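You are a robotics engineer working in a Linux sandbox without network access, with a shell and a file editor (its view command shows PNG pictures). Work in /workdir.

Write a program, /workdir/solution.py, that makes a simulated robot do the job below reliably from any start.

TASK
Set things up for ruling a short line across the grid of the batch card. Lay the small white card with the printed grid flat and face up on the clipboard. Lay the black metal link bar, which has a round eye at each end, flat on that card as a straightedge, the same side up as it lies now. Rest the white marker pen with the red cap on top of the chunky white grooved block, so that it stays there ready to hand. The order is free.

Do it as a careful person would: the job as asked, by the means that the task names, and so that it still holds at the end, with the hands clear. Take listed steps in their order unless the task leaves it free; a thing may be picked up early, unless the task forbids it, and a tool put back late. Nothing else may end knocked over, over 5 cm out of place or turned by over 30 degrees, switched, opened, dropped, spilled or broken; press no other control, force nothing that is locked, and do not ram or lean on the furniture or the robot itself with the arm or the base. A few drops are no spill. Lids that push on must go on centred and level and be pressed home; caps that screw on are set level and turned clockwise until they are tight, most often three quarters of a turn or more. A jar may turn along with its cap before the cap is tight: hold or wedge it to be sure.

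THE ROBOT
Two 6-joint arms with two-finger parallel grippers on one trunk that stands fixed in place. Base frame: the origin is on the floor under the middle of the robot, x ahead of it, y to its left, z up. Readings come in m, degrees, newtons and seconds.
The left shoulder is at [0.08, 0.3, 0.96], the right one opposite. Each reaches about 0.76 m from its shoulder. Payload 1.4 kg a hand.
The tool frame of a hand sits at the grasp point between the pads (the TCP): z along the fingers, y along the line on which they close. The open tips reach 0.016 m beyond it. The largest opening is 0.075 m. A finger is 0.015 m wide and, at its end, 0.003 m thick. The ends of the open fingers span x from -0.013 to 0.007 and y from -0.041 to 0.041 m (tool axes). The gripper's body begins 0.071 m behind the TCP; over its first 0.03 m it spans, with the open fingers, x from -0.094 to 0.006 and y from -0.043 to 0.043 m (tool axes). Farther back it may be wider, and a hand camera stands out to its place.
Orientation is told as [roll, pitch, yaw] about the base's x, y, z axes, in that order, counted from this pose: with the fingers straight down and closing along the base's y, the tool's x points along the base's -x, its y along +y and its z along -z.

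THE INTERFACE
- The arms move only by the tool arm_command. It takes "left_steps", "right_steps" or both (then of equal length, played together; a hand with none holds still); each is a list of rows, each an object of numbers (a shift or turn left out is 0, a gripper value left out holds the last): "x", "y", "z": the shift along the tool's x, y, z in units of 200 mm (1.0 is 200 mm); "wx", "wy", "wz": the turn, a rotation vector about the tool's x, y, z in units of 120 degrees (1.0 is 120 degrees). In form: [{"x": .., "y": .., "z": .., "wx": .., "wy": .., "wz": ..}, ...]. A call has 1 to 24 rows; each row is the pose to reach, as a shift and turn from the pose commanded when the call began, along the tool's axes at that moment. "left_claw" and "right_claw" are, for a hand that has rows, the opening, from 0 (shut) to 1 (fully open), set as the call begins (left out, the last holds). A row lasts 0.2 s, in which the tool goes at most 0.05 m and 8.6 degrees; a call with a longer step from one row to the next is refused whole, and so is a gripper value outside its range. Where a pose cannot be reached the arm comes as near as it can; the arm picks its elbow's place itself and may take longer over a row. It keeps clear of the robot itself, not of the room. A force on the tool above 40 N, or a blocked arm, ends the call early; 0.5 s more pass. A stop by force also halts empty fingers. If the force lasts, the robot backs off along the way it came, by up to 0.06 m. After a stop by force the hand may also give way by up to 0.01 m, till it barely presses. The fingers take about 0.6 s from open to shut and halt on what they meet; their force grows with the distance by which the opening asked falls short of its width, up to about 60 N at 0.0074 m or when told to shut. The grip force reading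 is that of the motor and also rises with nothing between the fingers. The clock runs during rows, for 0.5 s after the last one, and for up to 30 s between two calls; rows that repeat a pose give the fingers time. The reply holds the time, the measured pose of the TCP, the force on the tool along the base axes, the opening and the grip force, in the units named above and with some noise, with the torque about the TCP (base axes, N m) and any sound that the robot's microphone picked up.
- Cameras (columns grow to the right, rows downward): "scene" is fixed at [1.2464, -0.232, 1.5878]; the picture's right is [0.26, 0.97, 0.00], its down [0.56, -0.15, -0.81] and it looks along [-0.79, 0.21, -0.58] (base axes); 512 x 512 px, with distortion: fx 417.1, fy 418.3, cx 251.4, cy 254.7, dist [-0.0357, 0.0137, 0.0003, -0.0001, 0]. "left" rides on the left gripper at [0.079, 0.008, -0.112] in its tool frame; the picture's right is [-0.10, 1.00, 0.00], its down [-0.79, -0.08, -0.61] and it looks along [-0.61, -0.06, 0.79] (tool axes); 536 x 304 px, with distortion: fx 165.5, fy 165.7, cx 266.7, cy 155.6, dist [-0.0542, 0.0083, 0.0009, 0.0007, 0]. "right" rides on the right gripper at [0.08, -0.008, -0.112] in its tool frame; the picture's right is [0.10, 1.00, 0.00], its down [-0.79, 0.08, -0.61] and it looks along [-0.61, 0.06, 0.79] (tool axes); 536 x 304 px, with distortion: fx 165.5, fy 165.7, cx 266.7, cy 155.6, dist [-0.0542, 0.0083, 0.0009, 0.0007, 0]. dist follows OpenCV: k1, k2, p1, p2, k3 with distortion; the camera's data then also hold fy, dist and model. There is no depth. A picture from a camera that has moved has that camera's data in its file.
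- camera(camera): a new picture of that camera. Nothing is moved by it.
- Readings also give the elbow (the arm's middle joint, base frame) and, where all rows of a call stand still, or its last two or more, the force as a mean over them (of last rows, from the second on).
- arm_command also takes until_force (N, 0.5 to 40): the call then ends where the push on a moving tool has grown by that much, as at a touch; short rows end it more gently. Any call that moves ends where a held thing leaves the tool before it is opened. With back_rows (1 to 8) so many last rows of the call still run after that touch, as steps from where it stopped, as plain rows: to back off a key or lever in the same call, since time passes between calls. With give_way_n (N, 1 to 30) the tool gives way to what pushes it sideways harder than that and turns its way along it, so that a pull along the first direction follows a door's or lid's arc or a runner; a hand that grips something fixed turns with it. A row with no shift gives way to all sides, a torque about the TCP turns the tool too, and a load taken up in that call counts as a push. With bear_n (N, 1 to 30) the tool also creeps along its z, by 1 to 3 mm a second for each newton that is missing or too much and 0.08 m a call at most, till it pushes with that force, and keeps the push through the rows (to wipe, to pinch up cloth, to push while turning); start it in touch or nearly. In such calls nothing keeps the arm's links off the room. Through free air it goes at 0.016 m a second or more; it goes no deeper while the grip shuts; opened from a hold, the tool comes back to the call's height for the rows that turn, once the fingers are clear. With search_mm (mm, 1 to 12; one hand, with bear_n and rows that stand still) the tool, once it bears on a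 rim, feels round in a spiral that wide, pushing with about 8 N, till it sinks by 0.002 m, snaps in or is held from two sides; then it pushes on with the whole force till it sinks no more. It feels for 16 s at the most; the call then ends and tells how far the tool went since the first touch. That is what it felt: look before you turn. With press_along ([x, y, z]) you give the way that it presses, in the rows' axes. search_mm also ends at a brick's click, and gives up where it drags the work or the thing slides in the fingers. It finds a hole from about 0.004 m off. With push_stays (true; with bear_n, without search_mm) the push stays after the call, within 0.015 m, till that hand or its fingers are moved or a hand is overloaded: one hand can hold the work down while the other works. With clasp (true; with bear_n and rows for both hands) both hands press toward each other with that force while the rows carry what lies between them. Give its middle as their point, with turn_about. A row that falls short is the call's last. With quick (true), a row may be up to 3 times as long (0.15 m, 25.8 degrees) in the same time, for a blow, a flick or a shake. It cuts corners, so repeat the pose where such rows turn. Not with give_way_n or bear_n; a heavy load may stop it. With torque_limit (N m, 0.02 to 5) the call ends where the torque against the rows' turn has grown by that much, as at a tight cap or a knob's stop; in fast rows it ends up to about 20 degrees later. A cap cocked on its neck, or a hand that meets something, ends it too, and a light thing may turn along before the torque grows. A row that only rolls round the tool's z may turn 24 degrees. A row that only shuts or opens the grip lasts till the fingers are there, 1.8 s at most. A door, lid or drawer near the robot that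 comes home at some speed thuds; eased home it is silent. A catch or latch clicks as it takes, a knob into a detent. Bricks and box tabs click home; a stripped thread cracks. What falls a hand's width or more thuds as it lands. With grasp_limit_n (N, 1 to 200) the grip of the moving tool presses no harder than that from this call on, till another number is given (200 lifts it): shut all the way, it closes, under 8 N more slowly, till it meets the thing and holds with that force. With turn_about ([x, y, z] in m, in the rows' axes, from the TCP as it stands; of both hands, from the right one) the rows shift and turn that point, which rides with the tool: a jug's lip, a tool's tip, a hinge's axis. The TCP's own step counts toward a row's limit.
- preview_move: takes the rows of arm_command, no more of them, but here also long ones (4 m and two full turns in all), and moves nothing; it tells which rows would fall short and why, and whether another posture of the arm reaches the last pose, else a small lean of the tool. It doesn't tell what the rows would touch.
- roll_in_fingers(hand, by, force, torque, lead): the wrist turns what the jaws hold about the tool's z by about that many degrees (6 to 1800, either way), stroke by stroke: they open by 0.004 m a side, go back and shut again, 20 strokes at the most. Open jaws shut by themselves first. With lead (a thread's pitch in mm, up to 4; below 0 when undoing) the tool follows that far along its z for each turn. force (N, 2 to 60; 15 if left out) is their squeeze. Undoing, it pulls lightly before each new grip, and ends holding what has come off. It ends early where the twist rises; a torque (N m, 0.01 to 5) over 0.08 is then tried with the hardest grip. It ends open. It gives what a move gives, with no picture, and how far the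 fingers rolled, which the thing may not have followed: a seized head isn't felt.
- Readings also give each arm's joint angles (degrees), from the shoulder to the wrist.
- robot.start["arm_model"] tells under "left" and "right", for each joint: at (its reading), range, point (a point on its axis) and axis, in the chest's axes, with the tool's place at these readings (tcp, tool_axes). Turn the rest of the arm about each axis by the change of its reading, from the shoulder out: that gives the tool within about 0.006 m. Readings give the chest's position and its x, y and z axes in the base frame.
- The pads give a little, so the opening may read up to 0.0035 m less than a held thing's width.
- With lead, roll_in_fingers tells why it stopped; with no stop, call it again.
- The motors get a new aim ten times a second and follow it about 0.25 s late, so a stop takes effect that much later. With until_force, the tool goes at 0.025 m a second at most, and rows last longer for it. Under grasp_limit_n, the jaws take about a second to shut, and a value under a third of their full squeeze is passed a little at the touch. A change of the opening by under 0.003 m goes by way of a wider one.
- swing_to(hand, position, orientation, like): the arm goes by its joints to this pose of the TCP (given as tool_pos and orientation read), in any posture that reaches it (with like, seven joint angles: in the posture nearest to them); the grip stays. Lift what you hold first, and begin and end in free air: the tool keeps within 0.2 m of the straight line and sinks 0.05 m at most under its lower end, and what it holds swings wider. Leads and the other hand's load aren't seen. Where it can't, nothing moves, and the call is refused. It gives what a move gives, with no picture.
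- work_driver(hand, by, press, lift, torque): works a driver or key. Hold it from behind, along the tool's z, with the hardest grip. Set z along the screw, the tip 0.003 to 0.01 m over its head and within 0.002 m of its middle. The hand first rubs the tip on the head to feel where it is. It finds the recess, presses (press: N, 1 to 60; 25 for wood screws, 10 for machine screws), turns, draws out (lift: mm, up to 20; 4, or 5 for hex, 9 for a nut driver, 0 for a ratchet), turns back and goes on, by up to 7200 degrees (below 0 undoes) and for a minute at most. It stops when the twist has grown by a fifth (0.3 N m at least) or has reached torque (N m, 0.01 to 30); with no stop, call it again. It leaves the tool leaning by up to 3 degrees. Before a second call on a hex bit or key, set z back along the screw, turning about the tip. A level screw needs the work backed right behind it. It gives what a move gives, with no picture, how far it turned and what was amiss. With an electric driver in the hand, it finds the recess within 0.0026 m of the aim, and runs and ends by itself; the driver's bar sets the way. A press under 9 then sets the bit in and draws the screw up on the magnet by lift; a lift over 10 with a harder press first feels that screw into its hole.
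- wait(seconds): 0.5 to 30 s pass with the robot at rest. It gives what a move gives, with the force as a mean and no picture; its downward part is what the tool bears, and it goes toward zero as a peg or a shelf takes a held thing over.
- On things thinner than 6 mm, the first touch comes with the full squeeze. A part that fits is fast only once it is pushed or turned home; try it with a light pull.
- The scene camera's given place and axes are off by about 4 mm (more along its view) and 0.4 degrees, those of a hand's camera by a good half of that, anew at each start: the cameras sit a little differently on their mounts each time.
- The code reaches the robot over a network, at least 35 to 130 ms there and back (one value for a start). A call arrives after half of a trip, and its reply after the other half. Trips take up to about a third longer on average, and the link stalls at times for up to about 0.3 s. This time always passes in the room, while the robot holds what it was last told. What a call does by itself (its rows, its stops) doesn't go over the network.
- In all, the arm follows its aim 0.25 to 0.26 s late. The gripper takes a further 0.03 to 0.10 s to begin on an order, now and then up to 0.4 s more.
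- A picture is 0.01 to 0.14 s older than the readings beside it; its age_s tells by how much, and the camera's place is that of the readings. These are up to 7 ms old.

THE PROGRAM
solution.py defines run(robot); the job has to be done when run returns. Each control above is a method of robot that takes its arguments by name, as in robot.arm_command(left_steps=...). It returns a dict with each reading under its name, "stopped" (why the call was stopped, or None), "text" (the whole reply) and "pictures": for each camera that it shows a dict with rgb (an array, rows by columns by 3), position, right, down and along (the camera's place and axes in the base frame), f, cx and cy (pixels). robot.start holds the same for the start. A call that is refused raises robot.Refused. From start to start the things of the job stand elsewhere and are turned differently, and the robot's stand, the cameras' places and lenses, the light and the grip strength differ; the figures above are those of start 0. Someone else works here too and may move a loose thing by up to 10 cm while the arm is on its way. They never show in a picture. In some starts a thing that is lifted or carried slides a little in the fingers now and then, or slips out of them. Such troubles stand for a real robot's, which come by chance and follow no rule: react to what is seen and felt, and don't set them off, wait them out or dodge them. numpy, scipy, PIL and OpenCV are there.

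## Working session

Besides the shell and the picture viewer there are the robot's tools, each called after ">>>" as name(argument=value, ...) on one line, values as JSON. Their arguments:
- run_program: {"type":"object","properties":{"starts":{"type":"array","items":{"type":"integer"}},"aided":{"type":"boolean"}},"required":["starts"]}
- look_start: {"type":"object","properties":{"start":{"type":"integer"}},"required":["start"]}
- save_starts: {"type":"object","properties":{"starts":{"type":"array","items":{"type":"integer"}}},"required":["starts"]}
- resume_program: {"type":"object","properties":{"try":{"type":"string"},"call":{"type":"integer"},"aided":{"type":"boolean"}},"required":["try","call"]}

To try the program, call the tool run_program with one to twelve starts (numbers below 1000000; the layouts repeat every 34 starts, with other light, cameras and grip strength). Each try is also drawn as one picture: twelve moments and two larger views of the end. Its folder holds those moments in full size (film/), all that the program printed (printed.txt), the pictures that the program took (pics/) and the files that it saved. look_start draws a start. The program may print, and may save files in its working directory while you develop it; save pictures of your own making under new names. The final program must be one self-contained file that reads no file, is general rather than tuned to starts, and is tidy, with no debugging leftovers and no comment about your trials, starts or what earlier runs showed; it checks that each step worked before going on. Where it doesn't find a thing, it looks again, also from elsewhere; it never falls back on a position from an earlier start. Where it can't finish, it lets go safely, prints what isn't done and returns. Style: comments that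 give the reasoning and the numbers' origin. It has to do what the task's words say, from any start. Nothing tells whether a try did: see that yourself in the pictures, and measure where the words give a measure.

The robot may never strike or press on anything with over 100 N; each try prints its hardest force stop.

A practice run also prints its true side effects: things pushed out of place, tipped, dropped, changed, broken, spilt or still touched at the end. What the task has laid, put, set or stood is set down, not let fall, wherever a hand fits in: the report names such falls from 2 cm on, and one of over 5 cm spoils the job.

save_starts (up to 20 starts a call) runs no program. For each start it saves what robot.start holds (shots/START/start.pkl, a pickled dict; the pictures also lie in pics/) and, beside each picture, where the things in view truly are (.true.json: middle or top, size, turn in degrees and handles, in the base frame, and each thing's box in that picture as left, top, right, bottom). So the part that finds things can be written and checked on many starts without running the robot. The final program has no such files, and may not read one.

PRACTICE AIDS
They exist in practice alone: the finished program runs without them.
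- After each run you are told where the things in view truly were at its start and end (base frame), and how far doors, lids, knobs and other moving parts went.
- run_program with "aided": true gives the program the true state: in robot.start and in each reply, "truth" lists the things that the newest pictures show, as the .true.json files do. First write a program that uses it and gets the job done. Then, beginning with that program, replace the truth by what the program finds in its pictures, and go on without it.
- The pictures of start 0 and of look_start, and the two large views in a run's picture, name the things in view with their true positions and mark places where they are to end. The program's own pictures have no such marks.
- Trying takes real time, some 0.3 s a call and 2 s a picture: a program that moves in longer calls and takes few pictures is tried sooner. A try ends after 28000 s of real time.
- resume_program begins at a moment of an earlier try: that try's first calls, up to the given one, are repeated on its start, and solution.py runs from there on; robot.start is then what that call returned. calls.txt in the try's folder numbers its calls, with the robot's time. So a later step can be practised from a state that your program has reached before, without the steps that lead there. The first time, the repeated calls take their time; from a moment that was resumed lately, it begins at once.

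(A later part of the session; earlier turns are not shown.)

```bash
cd /workdir && sed -n 1460,1799p final.py
```

```text
MIDDLE_HEIGHT = {"link": 0.007, "marker": 0.009}
EASY_LEAN = {"link": 8, "marker": 14}            # a round barrel minds a sideways lean less
SUPPORT = {"card": "clipboard", "link": "card", "marker": "block"}
CHEAP_ENOUGH, HOPELESS = 9, 200


def grips(name, form):
    """Tool poses in the thing's frame with the lower fingertip on the bench; widths; costs."""
    along, width, cost, skew, end, tilt, lean = np.vstack([
        grid(x, width, cost, np.arange(-skew, skew + 1, 15), [0, 180], np.arange(-15, 52, 3), np.arange(-45, 46, 5))
        for x, width, skew, cost in HOLDS[form]]).T
    leaned = lying(along, 0, MIDDLE_HEIGHT[name], end + skew) @ turn("x", lean)
    poses = leaned @ pointing(0, tilt) @ shift(0, 0, -0.007)
    tips = apply(poses, [(0.007, 0, 0.016), (-0.005, 0, 0.016)])
    lowest = tips[..., 2].min(1) - abs(poses[:, 2, 1]) * (width / 2 + 0.003)
    poses[:, :3, 3] -= leaned[:, :3, 2] * (lowest / leaned[:, 2, 2])[:, None]
    if name == "link":                           # the upper finger has to meet the lower half of its flank
        cost += lack(MIDDLE_HEIGHT[name], width * abs(poses[:, 2, 1]), 0.0005)
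    return poses, width, cost + (lean / EASY_LEAN[name])**2 + (skew / 30)**2 + ((tilt - 28) / 35)**2


def awkwardness(arm, poses, widths, but):
    """A cost for hand poses that are nearly out of reach or close to something."""
    reach, room = arm.reach(poses), np.full(poses.shape[:-2], -1.0)
    widths = np.broadcast_to(widths, room.shape)
    for width in np.unique(widths):
        chosen = (widths == width) & (reach > 0.001)
        room[chosen] = hand_room(arm.world, poses[chosen], width, but)
    # The hand's place is known to about 4 mm, so less room than that is a likely touch.
    return lack(reach, STEADY_REACH, 0.008) + lack(room, 0.012, 0.004) + lack(room, 0.004, 0.0012)


def final_places(world, name):
    """Poses in which the thing may end, and their costs."""
    if world.forms[name] in TIPPING:             # round the card there is room for the hand to lean
        x, skew, roll = grid([-0.02, 0, 0.02], np.arange(0, 360, 15), TIPPING[world.forms[name]]).T
        return (world.things["card"] @ lying(x, 0, 0.009, skew) @ turn("x", roll),
                (wrap(skew, 180) / 60)**2 + (x / 0.02)**2)
    if name == "link":                           # along the card; up to 24 degrees off it still lies wholly on it
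        x, skew, end = grid([-0.006, 0, 0.006], np.arange(-42, 43, 6), [0, 180]).T
        return world.things["card"] @ lying(x, 0, CARD_THICKNESS, skew + end), (skew / 12)**2 + (x / 0.004)**2
    x, end = grid(np.arange(-0.04, 0.041, 0.01), [0, 180]).T         # along the block's low lane
    return world.things["block"] @ lying(x, -0.02, BLOCK_TOP - BENCH_TOP, end), (x / 0.035)**2


def handy_places(world, name):
    """Free places on the bench at which the thing can be gripped anew, and their costs."""
    x, y, skew, end = grid(np.arange(0.075, 0.24, 0.03), np.arange(-0.13, -0.04, 0.02), range(-60, 61, 20), [0, 180]).T
    poses = world.things["bench"] @ lying(x, y, 0, skew + end)
    outline = grid(np.linspace(-1, 1, 9), [-1, 1], 0) * (*HALF_SIZE[name], 0)
    room = clearance(poses, outline, world.obstacles([name])[1:])
    cost = (lack(0.62, place(poses)[:, 0], 0.02) + ((y + 0.07) / 0.03)**2 + lack(room, 0.04, 0.01)
            + norm(place(poses - world.things[name]), axis=1) / 0.1)
    keep = np.flatnonzero(room > 0.008)
    keep = keep[np.argsort(cost[keep])[:84]]     # the six best spots, in all their turns
    return poses[keep], cost[keep] + (skew[keep] / 12)**2


def rated_places(arm, name, places, poses, widths):
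    """The places, and the cost of laying the thing there with each of these grips."""
    goals, costs = places(arm.world, name)
    but = [name, SUPPORT[name]] if places is final_places else [name]
    return goals, (costs + awkwardness(arm, goals[:, None] @ poses, widths + 0.01, but).T).T


def plan_move(arm, name, places):
    """The cheapest (cost, grip, width) that takes the thing from where it lies to one of the places."""
    poses, widths, costs = grips(name, arm.world.forms[name])
    costs = costs + awkwardness(arm, arm.world.things[name] @ poses, widths + 0.018, [name])
    costs += sum(3 * (abs(place(poses)[:, 0] - along) < 0.007) for along in arm.misses)
    keep = np.argsort(costs)[:500]
    poses, widths = poses[keep], widths[keep]
    costs = costs[keep] + rated_places(arm, name, places, poses, widths)[1].min(0, initial=1e9)
    return costs.min(), poses[costs.argmin()], widths[costs.argmin()]


def plan_drag(arm, name):
    """A (press, shift) with which a fingertip draws the thing to where it is much easier to
    grip, or None. This takes less reach than a grip, and hardly any room beside the thing."""
    world, thing = arm.world, arm.world.things[name]
    poses, widths, costs = grips(name, world.forms[name])
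    poses, widths, costs = (values[costs < 25] for values in (poses, widths, costs))
    orientations = pointing(heading_to(arm.hand, place(thing)) + PRESSES[:, 0], *PRESSES[:, 1:].T)
    flat = world.forms[name] == "link"

    def grip_cost(pose):
        return (costs + awkwardness(arm, pose @ poses, widths + 0.018, [name])).min()

    least, best = min(grip_cost(thing) - 6, HOPELESS), None
    for lever, course, length in grid([0.005, 0.053], range(75, 286, 15), [0.04, 0.09]):
        # Drawn so far from its centre of mass, a rod with a sliding radius of 4 cm trails like a cart.
        along, askew = CENTRE_OF_MASS - lever, np.radians(wrap(yaw_of(thing) - course - 180))
        ahead, gone = turn("z", course)[:3, 0], np.linspace(0, length, 6)
        swing = 2 * np.arctan(np.tan(askew / 2) * np.exp(-gone * lever / (lever**2 + 0.04**2))) - askew
        stroke = shift(*np.outer(ahead, gone))
        track = stroke @ thing @ shift(along) @ turn("z", np.degrees(swing)) @ shift(-along)
        free = clearance(track[2:], body(name), world.obstacles([name])[1:]).min() > 0
        # The finger presses on a flat top, a little behind the middle line since it creeps ahead.
        # What has no flat top can only be pushed broadside on, from behind its ridge.
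        if not (world.inset(track[-1]) > 0.04 and free and (flat or abs(np.sin(askew)) > 0.7)):
            continue
        presses = with_tip_at(place(thing @ shift(along, 0, 0.014)) - ahead * (0.005 if flat else 0.009), orientations)
        cost = awkwardness(arm, stroke[:, None] @ presses, 0, [name]).max(0) + abs(PRESSES).sum(1) / 100
        cost += grip_cost(track[-1]) + flat * lack(clearance(presses, finger_points(0), [(thing, *BUSH)]), 0.01, 0.001)
        if cost.min() < least:
            least, best = cost.min(), (presses[cost.argmin()], stroke[-1])
    return best


def choose_move(arm, name, detours):
    """The (cost, places, grip, width) for the next move: straight to where the thing belongs, or by
    way of a handier place on the bench. Each detour made before promises less from another."""
    (cost, grip, width), places = plan_move(arm, name, final_places), final_places
    if cost > CHEAP_ENOUGH * 6**detours:
        nearer = plan_move(arm, name, handy_places)
        if nearer[0] < cost - 3:
            (cost, grip, width), places = nearer, handy_places
    return cost, places, grip, width


def still_there(arm, name, insist):
    """Look at the thing from just above it. False if it has been moved meanwhile."""
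    world, thing = arm.world, arm.world.things[name]
    # Glare can hide the thing from just this angle; if it keeps turning up here, the fingers will tell.
    seen = any(world.spot(world.look(camera), name) for camera in (arm.hand, "scene"))
    change = apart(world.things[name], thing)
    # A small change is noise, and the mean of two looks has less. So is a larger one that keeps coming.
    share = 0.5 if change < 0.008 or insist and 0.018 < change < 0.035 else 1.0
    if world.surplus < 0:                        # at so flat an angle a weak fit tells little about the place
        share = 0.25
    world.things[name] = moved(thing, share * difference(world.things[name], thing))
    return (seen or insist) and share * change < 0.018


def drag(arm, name, press, stroke, insist):
    world, thing = arm.world, arm.world.things[name]
    arm.travel(arm.raised(press, 0.035), opening=0.002)
    if not still_there(arm, name, insist):
        return
    press = shift(*place(world.things[name] @ inverse(thing) @ press - press)) @ press
    arm.settle(arm.raised(press, 0.02))
    if arm.touch_down(press, 0.01) < 0.01:       # else the hand stands on something higher
        arm.follow([stroke @ arm.command], 0.008)
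        world.note(name, stroke @ thing, trust=0)
    arm.ease_off()
    arm.move(arm.raised(arm.pose, 0.04), step=0.015)


def pick_up(arm, name, grip, width, insist):
    """Grip the thing and lift it. False if it has to be sought anew."""
    world = arm.world

    def opened(by):
        """The pose that keeps the lower finger of a leaning hand on the bench."""
        return shift(z=abs(grip[2, 1]) * by / 2) @ world.things[name] @ grip

    play = max((0.036, 0.028, 0.022, 0.018), key=lambda by: min(hand_room(world, opened(by), width + by, [name]), 0.01))
    hover = arm.raised(opened(play), 0.04)
    arm.travel(hover, opening=width + play)
    if not still_there(arm, name, insist):
        return False
    world.handled.add(name)
    world.trust[name] = 0
    arm.misses.append(place(grip)[0])            # till it has held
    arm.settle(arm.raised(opened(play), 0.025))
    deepest = 0.04 if world.lies_low(name) else 0               # beside a thing that lies higher there may be no floor
    if arm.touch_down(opened(play), deepest) > 0.01:             # a finger stands on something
        arm.move(hover)
        return False
    if abs(grip[2, 1]) > 0.2:
        arm.grip(width + 0.006)
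        arm.touch_down(opened(0.006), deepest)
    if world.forms[name] in TIPPING:             # the fingertips must not end up under it
        arm.settle(shift(z=0.009) @ arm.pose, 0.003)
    # Some ten times the weight, and more where that has a lever to turn the thing in the fingers.
    force = 12 + 400 * abs(apply(grip, [(0, 0, 0.007)])[0, 0])
    take = partial(arm.take, apply(inverse(grip), body(name)), (0.009, width + 0.009))
    if not take(force):                          # fingertips that press on the bench may stick there
        arm.ease_off()
        take(1.5 * force)
    if arm.holding:
        arm.misses.clear()
    else:
        arm.grip(arm.width + 0.012)
    arm.move(hover, step=0.012)
    return arm.holding


def set_down(arm, name, grip, places):
    """Carry the thing to the best of the places, lower it till it rests, and let go.
    False if it slips out before."""
    world, width = arm.world, arm.width

    def landing():
        """Should its support have been moved out of reach, the thing goes back on the bench."""
        goals, costs = rated_places(arm, name, places, grip, width)
        if costs.min(initial=1e9) > HOPELESS:
            return world.things[name] @ grip
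        return goals[costs.argmin()] @ grip

    if bring_over(arm, name, landing, SUPPORT[name] if places is final_places else None):
        # As the soft wrist takes up the push of the touch, the hand creeps about 4 mm away from the shoulder.
        goal = landing()
        goal = shift(*-0.004 * turn("z", heading_to(arm.hand, place(goal)))[:3, 0]) @ goal
        arm.move(arm.raised(goal, 0.03), step=0.015)
        arm.settle(arm.raised(goal, 0.015))
        if arm.holding:
            arm.touch_down(goal)
            arm.ease_off()
            world.note(name, goal @ inverse(grip))
    laid = arm.holding
    if not laid:
        note_fall(arm, name, grip)
    arm.grip(width + 0.013)
    # The lower finger of a leaning hand lies under the thing's flank, so the hand leaves along
    # its fingers, and level where the thing has to tip over after them.
    side = arm.pose[:3, 1]
    way = (0, 0, 1) - side * side[2]
    if laid and world.forms[name] in TIPPING and places is final_places:
        way *= (2, 2, 0.3)
    away = shift(*0.025 * way) @ arm.pose
    arm.nudge(arm.raised(away, 0), arm.raised(away, 0.025))
    return laid


def in_place(world, name):
    if name == "link":                           # both eyes rest on the card
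        eyes = world.local("card", apply(world.things["link"], [(-0.0485, 0, 0), (0.043, 0, 0)]))
        return (abs(eyes[:, :2]) < HALF_SIZE["card"]).all() and world.forms["link"] == "link"
    ends = world.local("block", apply(world.things["marker"], [(-0.04, 0, 0), (0.04, 0, 0)]))
    return (abs(ends[:, :2]) < HALF_SIZE["block"]).all() and ends[0, 2] > 0.03


def find_link(arm):
    """Like find. A link that has been handled may have fallen and tipped, so unless it clearly
    shows its bush on top, it is looked at from three sides."""
    world = arm.world
    if "link" not in world.handled:
        return find(arm, "link")
    try:
        view = find(arm, "link")
        if world.forms["link"] == "link" and world.surplus > 0.1:
            return view
    except NotDone:
        withdraw(arm)
        if not world.trace_link():
            raise
    views = [look_at(arm, place(world.things["link"]), roll) for roll in (90, -90, 0)]
    if not world.tell_link_side(views):
        raise NotDone("the link cannot be found")
    return views[-1]


def find_support(arm, name):
    """A thing hides much of its support. If that shows nowhere else, it is still underneath."""
    things = arm.world.things
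    try:
        find(arm, SUPPORT[name], DOUBT)
    except NotDone:
        if name not in things or norm(place(things[name] - things[SUPPORT[name]])[:2]) > 0.06:
            raise


def lay_rod(arm, name):
    """As with the card, each round begins with a look at where the thing really is. One that has
    slipped is set down anew even if it has fallen into its place."""
    world, laid, detours = arm.world, True, 0
    arm.misses.clear()
    find_support(arm, name)
    for rounds in range(14):
        view = find_link(arm) if name == "link" else find(arm, name)
        if laid and in_place(world, name):
            if not confirm(world, view, SUPPORT[name]):
                find_support(arm, name)
            if in_place(world, name):
                return
        for other in HEIGHT.keys() - world.handled - {name}:     # it may have been put in the way
            world.spot(view, other, doubt=DOUBT)
        cost, places, grip, width = choose_move(arm, name, detours)
        easier = cost > CHEAP_ENOUGH and world.lies_low(name) and plan_drag(arm, name)
        if easier:
            drag(arm, name, *easier, insist=rounds > 1)
        elif cost > HOPELESS:
            raise NotDone("it lies where the hand cannot get at it")
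        elif pick_up(arm, name, grip, width, insist=rounds > 1):
            laid = set_down(arm, name, grip, places)
            detours = detours + 1 if laid and places is handy_places else 0
    raise NotDone("it cannot be got to stay there")


# ------------------------------------------------------------------------------------------
# The whole job
# ------------------------------------------------------------------------------------------


def effort(arm, name):
    """The easier of link and marker goes first, and so makes room for the other. The link has
    a head start, since it is carried over the marker's place."""
    if name not in arm.world.things:
        return HOPELESS
    return plan_move(arm, name, final_places)[0] - 4 * (name == "link")


def attempt(arm, name):
    """Do one part of the job. Returns what keeps it from being done, or None."""
    try:
        if not arm.calibrated:
            calibrate(arm)
        if name == "card":
            lay_card(arm)
        else:
            lay_rod(arm, name)
    except (NotDone, arm.world.robot.Refused) as trouble:
        withdraw(arm)
        return trouble


def run(robot):
    world = World(robot)
    left, right = Arm(world, "left"), Arm(world, "right")
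    try:
        survey(left, right)
    except (NotDone, robot.Refused) as trouble:
        withdraw(left)
        print(f"NOT DONE: card, link and marker are all where they were: {trouble}.")
        return
    troubles = {"card": attempt(right, "card")}
    withdraw(right)
    if troubles["card"]:
        rods, troubles["link"] = ["marker"], "the card is not in its place"
    else:
        rods = sorted(("link", "marker"), key=partial(effort, left))
    for name in rods + rods[:-1]:                # the first is checked once more at the end
        troubles[name] = attempt(left, name)
    withdraw(left)
    if not troubles["card"] and not all(card_on_clipboard(world)):
        troubles["card"] = "it has been pushed onto the clip or over the rim"
    for name, trouble in troubles.items():
        print(f"NOT DONE: the {name} is not on the {SUPPORT[name]}: {trouble}." if trouble else
              f"The {name} is on the {SUPPORT[name]}.")
```

```bash
cd /workdir && ls runs | tail -8 && grep -h "   side" runs/059_*/out.txt | head -8; cat sd.py; cat mkdl.py; cat fl.py; cat fl2.py; nproc
```

```text
058_start1154
058_start2001
059_start1160
059_start1161
059_start1162
059_start1163
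059_start1164
059_start1165
      side link, bush down [[46, 57, 55], [47, 61, 54], [49, 65, 56], [55, 68, 53]] link=[0.556, 0.16, 0.917] y-9.0 t106
      side link, bush left [[47, 54, 54], [54, 58, 59], [50, 57, 60], [49, 61, 57]] link=[0.558, 0.163, 0.916] y-9.0 t115
      side link, bush down [[65, 60, 57], [68, 65, 64], [68, 59, 64], [75, 64, 71]] link=[0.699, 0.196, 0.946] y19.0 t90
      side link, bush down [[56, 55, 64], [59, 63, 62], [59, 68, 67], [65, 68, 73]] link=[0.553, 0.083, 0.944] y-67.0 t89
      side link, bush left [[56, 63, 55], [71, 72, 62], [67, 71, 60], [64, 72, 59]] link=[0.553, 0.083, 0.944] y-67.0 t89
      side link, bush down [[62, 62, 59], [72, 79, 73], [77, 76, 76], [78, 82, 71]] link=[0.532, -0.022, 0.922] y-27.0 t90
      side link, bush down [[60, 66, 68], [68, 75, 75], [69, 77, 74], [84, 91, 77]] link=[0.532, -0.052, 0.922] y-55.0 t173
      side link, bush down [[59, 65, 68], [62, 67, 66], [61, 68, 64], [70, 72, 69]] link=[0.537, -0.073, 0.921] y-46.0 t173
import re,glob,numpy as np,collections
np.set_printoptions(precision=0,suppress=True)
G=collections.defaultdict(list)
for f in glob.glob('runs/059_*/out.txt'):
    for l in open(f):
        m=re.search(r'side .*?(\[\[.*\]\]) link=(\[.*\]) y(-?\d+) t(\d+)',l)
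        if m: G[int(round(int(m[4])/30)*30)].append(np.array(eval(m[1])))
for k in sorted(G): a=np.array(G[k]); m=a.mean(2); print(k,len(a),'up',a[:,0].mean(0),'edge',a[:,1:3].max(1).mean(0),'down',a[:,3].mean(0),'edge-down',np.sort(m[:,1:3].max(1)-m[:,3]))
# data set: hand and scene pictures of the link at rest, with its true state
from harness import *
exec(source('abcd'))
D=[]; g=np.random.default_rng(0)
for r in sorted(glob.glob('runs/0[3-9]*/log.pkl')):
    L=pickle.load(open(r,'rb')); st=L[0][2]
    if 'left' not in st.get('pictures',{}): continue
    mount=inverse(read_pose(st,'left'))@View(st['pictures']['left']).told; seen=set()
    for i,(n,k,rep) in enumerate(L):
        if n!='camera' or k['camera']=='right' or 'clipboard' not in k['things']: continue
        t={t['name']:t for t in rep.get('truth',[])}.get('link arm')
        if not t or not any(m.startswith('link') for m,_,_ in k['finds']) or t['centre'][2]>.94: continue
        p=rep['pictures'][k['camera']]; v=View(p)
        if k['camera']=='left':
            for part in finger_corners(k['width'])+[PALM]: v.clear=v.without(apply(inverse(mount),part),v.clear)
            if norm(place(k['pose'])-t['centre'])>.3: continue
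        elif i>6: continue
        P=lying(*t['centre'][:2],t['centre'][2]-.007,t.get('yaw',0))
        if v.sample(v.clear,v.outline(SHAPES['link'].edges,inverse(k['pose'])@P)[0]).mean()<.8: continue
        key=(*t['centre'],*np.round(place(k['pose'])/.02))
        if key in seen or t['tilt']<20 and g.random()>.55: continue
        seen.add(key); D.append(dict(tag=f"{r[5:8]}_{r[14:-8]}:{i}",cam=k['camera'],pic=p,pose=k['pose'],clear=v.clear>0,things=k['things'],t=t,P=P))
pickle.dump(D,open('v/dl.pkl','wb'))
import collections; print(collections.Counter((d['cam'],int(round(d['t']['tilt']/30)*30)) for d in D))
# fl.py tag 'old=>new;;..' : score of each form round the true link
import os; os.environ['OMP_NUM_THREADS']=os.environ['OPENBLAS_NUM_THREADS']='1'
from harness import *
S=source('abcd')
for c in filter(None,sys.argv[2].split(';;')):
    a,b=c.split('=>'); assert a in S,a; S=S.replace(a,b)
exec(S); cv2.setNumThreads(1)
from multiprocessing import Pool
D=pickle.load(open('v/dl.pkl','rb')); F=['link','link, bush left','link, bush right','link, bush down']; ONLY=os.environ.get('ONLY')
def one(d):
    v=View(d['pic']); v.pose=d['pose']; v.clear=np.float32(d['clear']); w=World.__new__(World); w.things=d['things']; c=place(d['P'])[:2]; out=[]
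    for j,f in enumerate(F):
        if ONLY and str(j) not in ONLY: out.append(np.nan); continue
        clear=w.unhidden(v,v.pose,IGNORED['link']+(f!='link')*['clip','marker'])
        out.append(v.search(SHAPES[f],partial(w.resting,'link'),(*c-.024,0),(*c+.024,355),clear)[0])
    return out
with Pool(2) as p: R=np.array(p.map(one,D))
if ONLY: R=np.where(np.isnan(R),np.load('v/fl_base.npy'),R)
np.save(f'v/fl_{sys.argv[1]}.npy',R)
tilt=np.array([d['t']['tilt'] for d in D]); hand=np.array([d['cam']=='left' for d in D]); low=np.array([d['t']['centre'][2]<.9245 for d in D])
q=lambda x,p:np.percentile(x,p).round(2).tolist()
print('scene upright',(~hand).sum(),q(R[~hand,0],[2,10,50]))
m=hand&(tilt<20)&low; print('upright',m.sum(),q(R[m,0],[0,2,10,50]),'lead',q(R[m,0]-R[m,1:].max(1),[0,1,3,10,50]))
for nm,m in(('edge',(tilt>60)&(tilt<105)),('lean',(tilt>105)&(tilt<150)),('down',tilt>150)):
    m=m&hand&low; print(nm,m.sum(),'as upright',q(R[m,0],[50,90,100]),'edge',q(R[m,1:3].max(1),[10,50,90]),'down',q(R[m,3],[10,50,90]),'upright lead',q(R[m,0]-R[m,1:].max(1),[50,90,100]),'read',np.bincount(np.c_[R[m]-[.64,.71,.71,.71],0*tilt[m]].argmax(1),minlength=5))
from harness import *
exec(source('abcd'))
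D=pickle.load(open('v/dl.pkl','rb'))
tilt=np.array([d['t']['tilt'] for d in D]); z=np.array([d['t']['centre'][2] for d in D])
wide=np.array([d['cam']=='left' and place(d['pose'])[2]>1.005 for d in D]); print(np.percentile([place(d['pose'])[2] for d in D],[5,25,50,75]).round(3).tolist())
on=np.array([(abs(apply(inverse(d['things']['clipboard']),[d['t']['centre']])[0,:2])<(.1,.11)).all() for d in D])
q=lambda x,p:np.percentile(x,p).round(2).tolist()
for tag in sys.argv[1:]:
    R=np.load(f'v/fl_{tag}.npy'); read=np.c_[R-[.64,.71,.71,.71],0*tilt].argmax(1); print(tag)
    for o in(1,0):
        for nm,m in(('up',tilt<20),('tipped',tilt>60)):
            m=m&wide&(on==o)&(z<.9245); print('  ',['bench','board'][o],nm,m.sum(),np.bincount(read[m],minlength=5),q(R[m,0],[0,5,50,95,100]),[D[i]['tag'] for i in np.flatnonzero(m&((read==0) if nm!='up' else (read%4>0)))][:5])
R=np.load('v/fl_base.npy'); read=np.c_[R-[.64,.71,.71,.71],0*tilt].argmax(1)
m=wide&(tilt>60)&(read%4==0); seen={}
for i in np.flatnonzero(m): seen.setdefault(tuple(np.round(np.array(D[i]['t']['centre'])/.02)),[]).append(i)
I=[i for v in seen.values() for i in v[:2]]; ims=[]
for i in I[:28]:
    d=D[i]; v=View(d['pic']); u=v.pixels(apply(inverse(d['pose']),[d['t']['centre']]))[0]
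    im=cv2.resize(cv2.getRectSubPix(np.asarray(d['pic']['rgb']),(130,130),tuple(u.tolist())),(200,200),interpolation=cv2.INTER_CUBIC); im=np.ascontiguousarray(im[::-1,::-1,::-1])
    cv2.putText(im,f"{d['tag']} t{d['t']['tilt']}",(2,12),0,.4,(0,255,255),1); cv2.putText(im,' '.join(f'{s*100:.0f}' for s in R[i]),(2,195),0,.45,(0,255,0),1); ims.append(im)
while len(ims)%7: ims.append(0*ims[0])
cv2.imwrite('v/a.png',np.vstack([np.hstack(ims[i:i+7]) for i in range(0,len(ims),7)]))
2
```

```bash
cd /workdir && cat build.py ed.py fin.sh rg.sh sm.sh; tail -120 devlink.py
```

```text
import harness
s=open('head.txt').read()+''.join(l for l in harness.source().splitlines(True) if not l.rstrip().endswith('#DBG'))
compile(s,'x','exec'); open('solution.py','w').write(s); open('final.py','w').write(s)
print(len(s.splitlines()),'lines; longer than 120:',sum(len(l)>120 for l in s.splitlines()))
import glob
def rep(key,old,new,cnt=1):
    f=glob.glob(f'/workdir/src/{key}_*.py')[0]; s=open(f).read(); assert old in s,(key,old[:60]); open(f,'w').write(s.replace(old,new) if cnt==0 else s.replace(old,new,cnt))
def between(key,a,b,new):
    f=glob.glob(f'/workdir/src/{key}_*.py')[0]; s=open(f).read(); i=s.index(a); j=s.index(b,i) if b else len(s); open(f,'w').write(s[:i]+new+s[j:])
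#!/bin/bash
# fin.sh NNN : one line per start
for d in runs/$1_*; do echo "$(basename $d): $(grep -E '^(pick |The |NOT|Noth|Trace|press|pinch)|TEST DROP|left the tool|exp/drag n|rod/drag n|stopped' $d/out.txt | sed -E 's/.*TEST DROP.*/DROP/; s/.*left the tool.*/SLIP/; s/^ *\[([0-9]+)\].*stopped.*/STOP\1/; s/^ *\[([0-9]+)\].*drag n.*/drag\1/; s/^press.*/p/; s/^pinch.*/P/; s/^pick //; s/link, bush //; s/ (f|h)(inal|andy)_places.*/\1/; s/\.[0-9]//; s/The (.).* is on the.*/\1+/; s/^marker /m/; s/^link /l/' | tr '\n' ' ' | cut -c1-330)"; done
#!/bin/bash
# rg.sh rundir : compact story of a link test
awk '{ if (match($0,/^  \[[0-9]+\]/)) n=substr($0,4,RLENGTH-4); print n" "$0 }' runs/$1/out.txt | grep -E "CYCLE|RESULT|   side|   trace|^[0-9]+ pick link|lost|  drag " | sed -E 's/ +/ /g; s/^([0-9]+) CYCLE.*/\n#\1/; s/link, bush //; s/^([0-9]+) side (\w+) .*link=\[0\.([0-9]+), (-?)0\.([0-9]+), 0\.([0-9]+)\] y.* t([0-9]+)/\1:\2=\7@\4\5,\6/; s/^[0-9]+ pick (\w+) ([0-9]+)\.?[0-9]* (.).*/p\2\3/; s/^[0-9]+ trace ([0-9.]+).*/TR\1/; s/.*lost.*/LOST/; s/.* drag .*/drag/; s/^[0-9]+ RESULT (.{4,22}).*link=.*/=> \1/' | tr '\n' ' ' | sed 's/ #/\n#/g'; echo
#!/bin/bash
# sm.sh rundir from to [pattern]: compact log
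awk -v a=${2:-0} -v b=${3:-9999} '{ if (match($0,/^  \[[0-9]+\]/)) n=substr($0,4,RLENGTH-4)+0; if (n>=a && n<=b) print (match($0,/^  \[/)?"":n" ") $0 }' runs/$1/out.txt | grep -E "${4:-.}" | sed -E 's/ +/ /g; s/\[ /[/g; s/ \]/]/g; s/([0-9])\.[0-9]?([] ])/\1\2/g; s/lay_(rod|card)\///; s/(fit [0-9.]+) .*/\1/; s/ tilt 0 z [0-9.]+//' | cut -c1-220
import sys; sys.path.insert(0,'/workdir')
import harness
open('all.py','w').write(harness.source())
exec(compile(harness.source(),'all.py','exec')); harness.instrument(globals())
def run(robot): harness.link_rig(globals(),robot)
```

```bash
cd /workdir && sed -i 's/y(-?\\d+) t/y(-?[\\d.]+) t/' sd.py && python sd.py; grep -h "   side" runs/059_*/out.txt | sed -E 's/ +side //; s/link, bush //' | awk '{print $NF, $0}' | sort -t t -k2 -n | cut -c1-150
```

```text
0 15 up [70. 72. 70.] edge [63. 65. 68.] down [66. 69. 72.] edge-down [-8. -7. -6. -6. -5. -4. -4. -4. -4. -3. -3. -2. -2. -2.  2.]
30 3 up [67. 68. 59.] edge [64. 64. 61.] down [67. 65. 61.] edge-down [-4. -0. -0.]
60 1 up [59. 61. 53.] edge [73. 56. 54.] down [62. 57. 51.] edge-down [4.]
90 33 up [54. 56. 55.] edge [65. 65. 66.] down [65. 67. 66.] edge-down [-5. -5. -4. -4. -4. -4. -3. -3. -3. -3. -3. -2. -2. -2. -1. -1. -1. -1.
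 -1. -1. -1. -0.  0.  0.  1.  1.  1.  1.  2.  2.  2.  2.  3.]
120 5 up [57. 59. 56.] edge [61. 66. 60.] down [61. 73. 64.] edge-down [-10.  -9.  -2.  -0.   1.]
180 8 up [56. 66. 68.] edge [67. 76. 73.] down [79. 90. 82.] edge-down [-17. -16. -16. -14. -11. -11. -11.  -5.]
t0 down [[72, 72, 65], [66, 67, 72], [63, 65, 68], [69, 72, 76]] link=[0.598, 0.151, 0.907] y-157.0 t0
t0 link [[53, 58, 64], [52, 50, 54], [46, 51, 55], [49, 52, 48]] link=[0.589, 0.297, 0.907] y11.0 t0
t0 link [[55, 67, 85], [58, 55, 67], [60, 61, 66], [58, 66, 71]] link=[0.574, 0.241, 0.907] y-11.0 t0
t0 link [[62, 59, 69], [52, 54, 68], [48, 52, 67], [56, 54, 75]] link=[0.56, 0.228, 0.907] y-3.0 t0
t0 link [[72, 72, 66], [65, 68, 71], [64, 66, 68], [68, 70, 77]] link=[0.598, 0.151, 0.907] y-157.0 t0
t0 link [[74, 71, 65], [63, 69, 71], [59, 67, 67], [62, 70, 77]] link=[0.597, 0.153, 0.907] y-156.0 t0
t0 link [[77, 70, 65], [64, 68, 71], [59, 66, 68], [63, 69, 76]] link=[0.598, 0.151, 0.907] y-157.0 t0
t0 link [[82, 84, 78], [73, 72, 69], [70, 69, 70], [80, 82, 75]] link=[0.564, -0.018, 0.914] y-45.0 t0
t0 link [[85, 83, 78], [67, 68, 64], [64, 63, 58], [74, 74, 69]] link=[0.651, 0.357, 0.907] y-160.0 t0
t4 down [[69, 77, 66], [63, 65, 69], [62, 63, 68], [66, 77, 76]] link=[0.599, 0.144, 0.91] y-148.0 t4
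t4 down [[71, 76, 68], [72, 68, 69], [61, 67, 68], [78, 72, 77]] link=[0.599, 0.144, 0.91] y-148.0 t4
t4 link [[68, 77, 65], [62, 66, 69], [62, 64, 68], [65, 68, 76]] link=[0.599, 0.144, 0.91] y-148.0 t4
t4 link [[73, 75, 68], [65, 66, 69], [63, 63, 67], [70, 74, 70]] link=[0.599, 0.144, 0.91] y-148.0 t4
t4 link [[73, 75, 68], [65, 69, 70], [62, 66, 66], [67, 73, 72]] link=[0.599, 0.142, 0.91] y-144.0 t4
t13 link [[64, 66, 73], [57, 59, 65], [52, 60, 62], [63, 61, 62]] link=[0.598, 0.161, 0.91] y-168.0 t13
t18 link [[60, 64, 67], [59, 64, 65], [63, 66, 66], [63, 62, 71]] link=[0.605, 0.214, 0.97] y-14.0 t18
t21 link [[69, 69, 49], [65, 62, 54], [63, 62, 55], [69, 66, 47]] link=[0.62, 0.362, 0.919] y-3.0 t21
t21 link [[71, 72, 60], [65, 63, 59], [64, 62, 62], [70, 66, 65]] link=[0.617, 0.359, 0.92] y-2.0 t21
t74 left [[59, 61, 53], [71, 56, 54], [73, 53, 51], [62, 57, 51]] link=[0.614, 0.152, 0.952] y-51.0 t74
t87 left [[49, 63, 58], [64, 78, 77], [62, 76, 72], [62, 84, 68]] link=[0.566, 0.211, 0.973] y-38.0 t87
t89 down [[56, 55, 64], [59, 63, 62], [59, 68, 67], [65, 68, 73]] link=[0.553, 0.083, 0.944] y-67.0 t89
t89 left [[56, 63, 55], [71, 72, 62], [67, 71, 60], [64, 72, 59]] link=[0.553, 0.083, 0.944] y-67.0 t89
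t90 down [[43, 44, 46], [51, 42, 57], [52, 40, 56], [54, 43, 55]] link=[0.604, 0.269, 0.914] y-6.0 t90
t90 down [[46, 43, 46], [53, 42, 55], [49, 37, 55], [55, 41, 56]] link=[0.604, 0.269, 0.914] y-6.0 t90
t90 down [[46, 44, 42], [50, 47, 57], [52, 47, 53], [50, 54, 55]] link=[0.561, 0.164, 0.914] y-6.0 t90
t90 down [[46, 49, 50], [55, 58, 57], [57, 60, 57], [61, 64, 59]] link=[0.605, 0.275, 0.914] y-5.0 t90
t90 down [[48, 45, 50], [50, 47, 49], [52, 47, 50], [50, 52, 55]] link=[0.561, 0.164, 0.914] y-6.0 t90
t90 down [[49, 48, 58], [61, 57, 67], [60, 61, 67], [63, 62, 71]] link=[0.555, 0.163, 0.914] y-4.0 t90
t90 down [[51, 49, 57], [51, 63, 65], [61, 64, 68], [64, 67, 69]] link=[0.585, 0.287, 0.914] y-6.0 t90
t90 down [[52, 47, 47], [56, 46, 61], [58, 43, 60], [59, 45, 63]] link=[0.606, 0.268, 0.914] y-6.0 t90
t90 down [[52, 56, 51], [66, 62, 66], [67, 62, 63], [63, 64, 68]] link=[0.555, 0.163, 0.914] y-4.0 t90
t90 down [[52, 61, 62], [70, 74, 64], [69, 73, 67], [74, 75, 70]] link=[0.483, 0.293, 0.914] y25.0 t90
t90 down [[55, 55, 57], [62, 72, 64], [58, 73, 65], [68, 69, 63]] link=[0.587, 0.15, 0.914] y2.0 t90
t90 down [[57, 63, 54], [71, 72, 55], [71, 71, 51], [67, 76, 58]] link=[0.603, 0.151, 0.954] y-47.0 t90
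t90 down [[59, 58, 57], [56, 68, 69], [60, 66, 65], [59, 73, 61]] link=[0.612, 0.159, 0.924] y166.0 t90
t90 down [[61, 58, 62], [71, 65, 66], [73, 67, 65], [74, 72, 71]] link=[0.548, 0.115, 0.918] y-66.0 t90
t90 down [[61, 62, 64], [76, 79, 76], [73, 76, 71], [84, 86, 77]] link=[0.538, -0.05, 0.922] y-33.0 t90
t90 down [[61, 63, 65], [70, 71, 73], [65, 71, 67], [74, 72, 73]] link=[0.508, 0.0, 0.922] y-23.0 t90
t90 down [[62, 62, 58], [73, 78, 75], [71, 75, 72], [76, 86, 73]] link=[0.583, -0.014, 0.922] y-40.0 t90
t90 down [[62, 62, 59], [72, 79, 73], [77, 76, 76], [78, 82, 71]] link=[0.532, -0.022, 0.922] y-27.0 t90
t90 down [[63, 61, 66], [74, 76, 74], [72, 75, 70], [83, 80, 77]] link=[0.508, 0.0, 0.922] y-23.0 t90
t90 down [[63, 66, 66], [77, 76, 77], [75, 75, 75], [76, 81, 85]] link=[0.547, 0.042, 0.921] y-64.0 t90
t90 down [[65, 60, 57], [68, 65, 64], [68, 59, 64], [75, 64, 71]] link=[0.699, 0.196, 0.946] y19.0 t90
t90 left [[50, 54, 51], [66, 65, 68], [62, 64, 66], [62, 63, 68]] link=[0.555, 0.163, 0.914] y-4.0 t90
t90 left [[51, 53, 51], [65, 64, 65], [66, 58, 64], [62, 62, 67]] link=[0.555, 0.163, 0.914] y-4.0 t90
t90 left [[51, 53, 52], [65, 64, 69], [64, 62, 68], [64, 64, 68]] link=[0.555, 0.163, 0.914] y-4.0 t90
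t90 left [[51, 54, 51], [65, 65, 67], [62, 63, 66], [63, 63, 67]] link=[0.555, 0.163, 0.914] y-4.0 t90
t90 left [[51, 55, 50], [65, 65, 66], [64, 62, 62], [63, 62, 66]] link=[0.555, 0.163, 0.914] y-4.0 t90
t90 left [[53, 56, 52], [67, 63, 68], [68, 62, 65], [65, 63, 68]] link=[0.555, 0.163, 0.914] y-4.0 t90
t90 link [[51, 44, 52], [50, 47, 52], [50, 47, 54], [50, 47, 53]] link=[0.555, 0.163, 0.914] y-4.0 t90
t90 right [[58, 65, 52], [69, 74, 62], [71, 73, 63], [69, 76, 57]] link=[0.607, 0.151, 0.954] y-50.0 t90
t91 down [[54, 61, 59], [70, 58, 60], [69, 61, 61], [63, 65, 66]] link=[0.615, 0.133, 0.937] y-61.0 t91
t106 down [[46, 57, 55], [47, 61, 54], [49, 65, 56], [55, 68, 53]] link=[0.556, 0.16, 0.917] y-9.0 t106
t115 left [[47, 54, 54], [54, 58, 59], [50, 57, 60], [49, 61, 57]] link=[0.558, 0.163, 0.916] y-9.0 t115
t121 down [[65, 65, 60], [72, 71, 63], [72, 74, 62], [72, 87, 77]] link=[0.531, 0.006, 0.923] y-45.0 t121
t121 down [[67, 66, 48], [72, 73, 56], [74, 76, 55], [82, 90, 62]] link=[0.569, -0.001, 0.923] y-60.0 t121
t121 link [[61, 54, 61], [51, 55, 67], [55, 56, 66], [49, 58, 71]] link=[0.554, -0.025, 0.923] y-29.0 t121
t173 down [[52, 65, 65], [61, 72, 75], [62, 75, 70], [76, 94, 85]] link=[0.605, 0.002, 0.921] y-61.0 t173
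t173 down [[55, 66, 68], [64, 73, 73], [64, 74, 69], [78, 95, 89]] link=[0.587, 0.0, 0.921] y-66.0 t173
t173 down [[59, 65, 68], [62, 67, 66], [61, 68, 64], [70, 72, 69]] link=[0.537, -0.073, 0.921] y-46.0 t173
t173 down [[60, 66, 68], [68, 75, 75], [69, 77, 74], [84, 91, 77]] link=[0.532, -0.052, 0.922] y-55.0 t173
t173 down [[60, 66, 68], [73, 78, 74], [72, 77, 73], [86, 91, 82]] link=[0.551, 0.028, 0.921] y-14.0 t173
t173 down [[60, 66, 70], [70, 77, 73], [76, 76, 72], [92, 92, 81]] link=[0.537, -0.073, 0.921] y-46.0 t173
t174 down [[51, 68, 68], [65, 73, 72], [66, 76, 68], [81, 88, 88]] link=[0.553, -0.04, 0.92] y-68.0 t174
t175 down [[52, 67, 69], [58, 79, 74], [61, 76, 69], [68, 94, 81]] link=[0.563, -0.091, 0.92] y-50.0 t175
```

```bash
cd /workdir && time python mkdl.py
```

```text
Counter({('left', 0): 450, ('left', 90): 152, ('scene', 0): 60, ('left', 180): 51, ('left', 120): 37, ('left', 30): 36})
real	0m41.214s
user	0m30.556s
sys	0m5.012s
```

```bash
cd /workdir && for s in 1160 1161 1162 1163 1164 1165; do echo == $s; ./rg.sh 059_start$s; done | cut -c1-420
```

```text
== 1160

#62 p0f TR0.64 135:down=106@16,917 p20f 166:left=115@163,916 p21f => None  
#222 p0f p7f LOST TR0.75 291:down=90@196,946 p764238f => it lies where the hand 
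== 1161

#59 p0f 110:down=89@083,944 p18f 139:left=89@083,944 p6f 174:down=90@-022,922 p1f 213:down=173@-052,922 p1f LOST 242:down=173@-073,921 p1f 258:down=173@-073,921 p1f LOST 287:down=175@-091,92 p2f 325:down=90@-05,922 p1f => None  
#370 p0f p3f LOST TR0.7 444:down=90@293,914 p3f 482:down=174@-04,92 p1f 521:link=121@-025,923 p1f 553:down=90@0,922 p1f 569:down=90@0,922 p1f => None  
#618 p1f 655:link=0@228,907 p27f drag drag drag p10f LOST p9f => None  LOST 
#732 p0f => None  
#781 p4f 814:link=0@241,907 p4f LOST p5f LOST p2f => None  
#935 p4f p2f LOST p0f => None  
== 1162

#65 p0f 134:down=90@269,914 p56f 151:down=90@269,914 p57f 171:down=90@268,914 p70f 206:down=90@275,914 p41f 243:down=90@042,921 p2f 277:down=173@028,921 p1f 312:down=121@006,923 p1f => None  
#373 396:link=21@359,92 p0f 423:link=21@362,919 p1f p14f 460:link=90@163,914 p3f TR0.8 520:left=90@163,914 p105h TR0.79 587:left=90@163,914 p122f TR0.79 654:left=90@163,914 p140f TR0.79 721:left=90@163,914 p125f TR0.79 788:left=90@163,914 p23f TR0.78 855:left=90@163,914 p122f TR0.78 922:down=90@163,914 p36f 945:down=90@163,914 p15f 987:down=90@164,914 p56f 1016:down=90@164,914 p24f => it cannot be got to st 
== 1163

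#58 p7f 101:link=0@357,907 p1f LOST p2f => None  
#163 p0f p0f => None  
#234 p0f p5f LOST p5f => None  
#329 p12f LOST p0f 401:down=90@159,924 p22f p22f LOST 455:link=13@161,91 p20f LOST 479:link=4@142,91 p3f 504:down=4@144,91 p5f 531:link=4@144,91 p6f 555:link=4@144,91 p8f 579:down=4@144,91 p13f 607:link=0@153,907 p14f 632:link=0@151,907 p14f 648:down=0@151,907 p17f 664:link=0@151,907 p8f => it cannot be got to st 
== 1164

#64 p3f TR0.55 137:right=90@151,954 p20f 169:down=90@151,954 p16f TR0.6 228:left=74@152,952 p24f TR0.69 290:down=91@133,937 p22f 319:down=90@115,918 p8f => None  
#366 p0f p0f p23f drag drag drag drag drag drag drag drag drag drag drag drag p0f => None  
#455 p0f TR0.59 538:down=90@287,914 p7f 574:down=173@0,921 p2f 611:down=121@-001,923 p1f => None  
#659 p4f 691:left=87@211,973 p16f => None  
#736 p4f p4f => None  
#800 p4f p2f 855:link=0@-018,914 => None  
== 1165

#62 p0f p8h p0f 152:down=90@15,914 p6f 189:down=173@002,921 p1f 227:down=90@-014,922 p1f => None  
#277 p0f 314:link=0@297,907 p11h p13f => None  
#395 p4f p4f => None  
#464 p4f p3f => None  
#533 p11f 566:link=18@214,97 p24f => None  
#610 p4f p5f => None  
```

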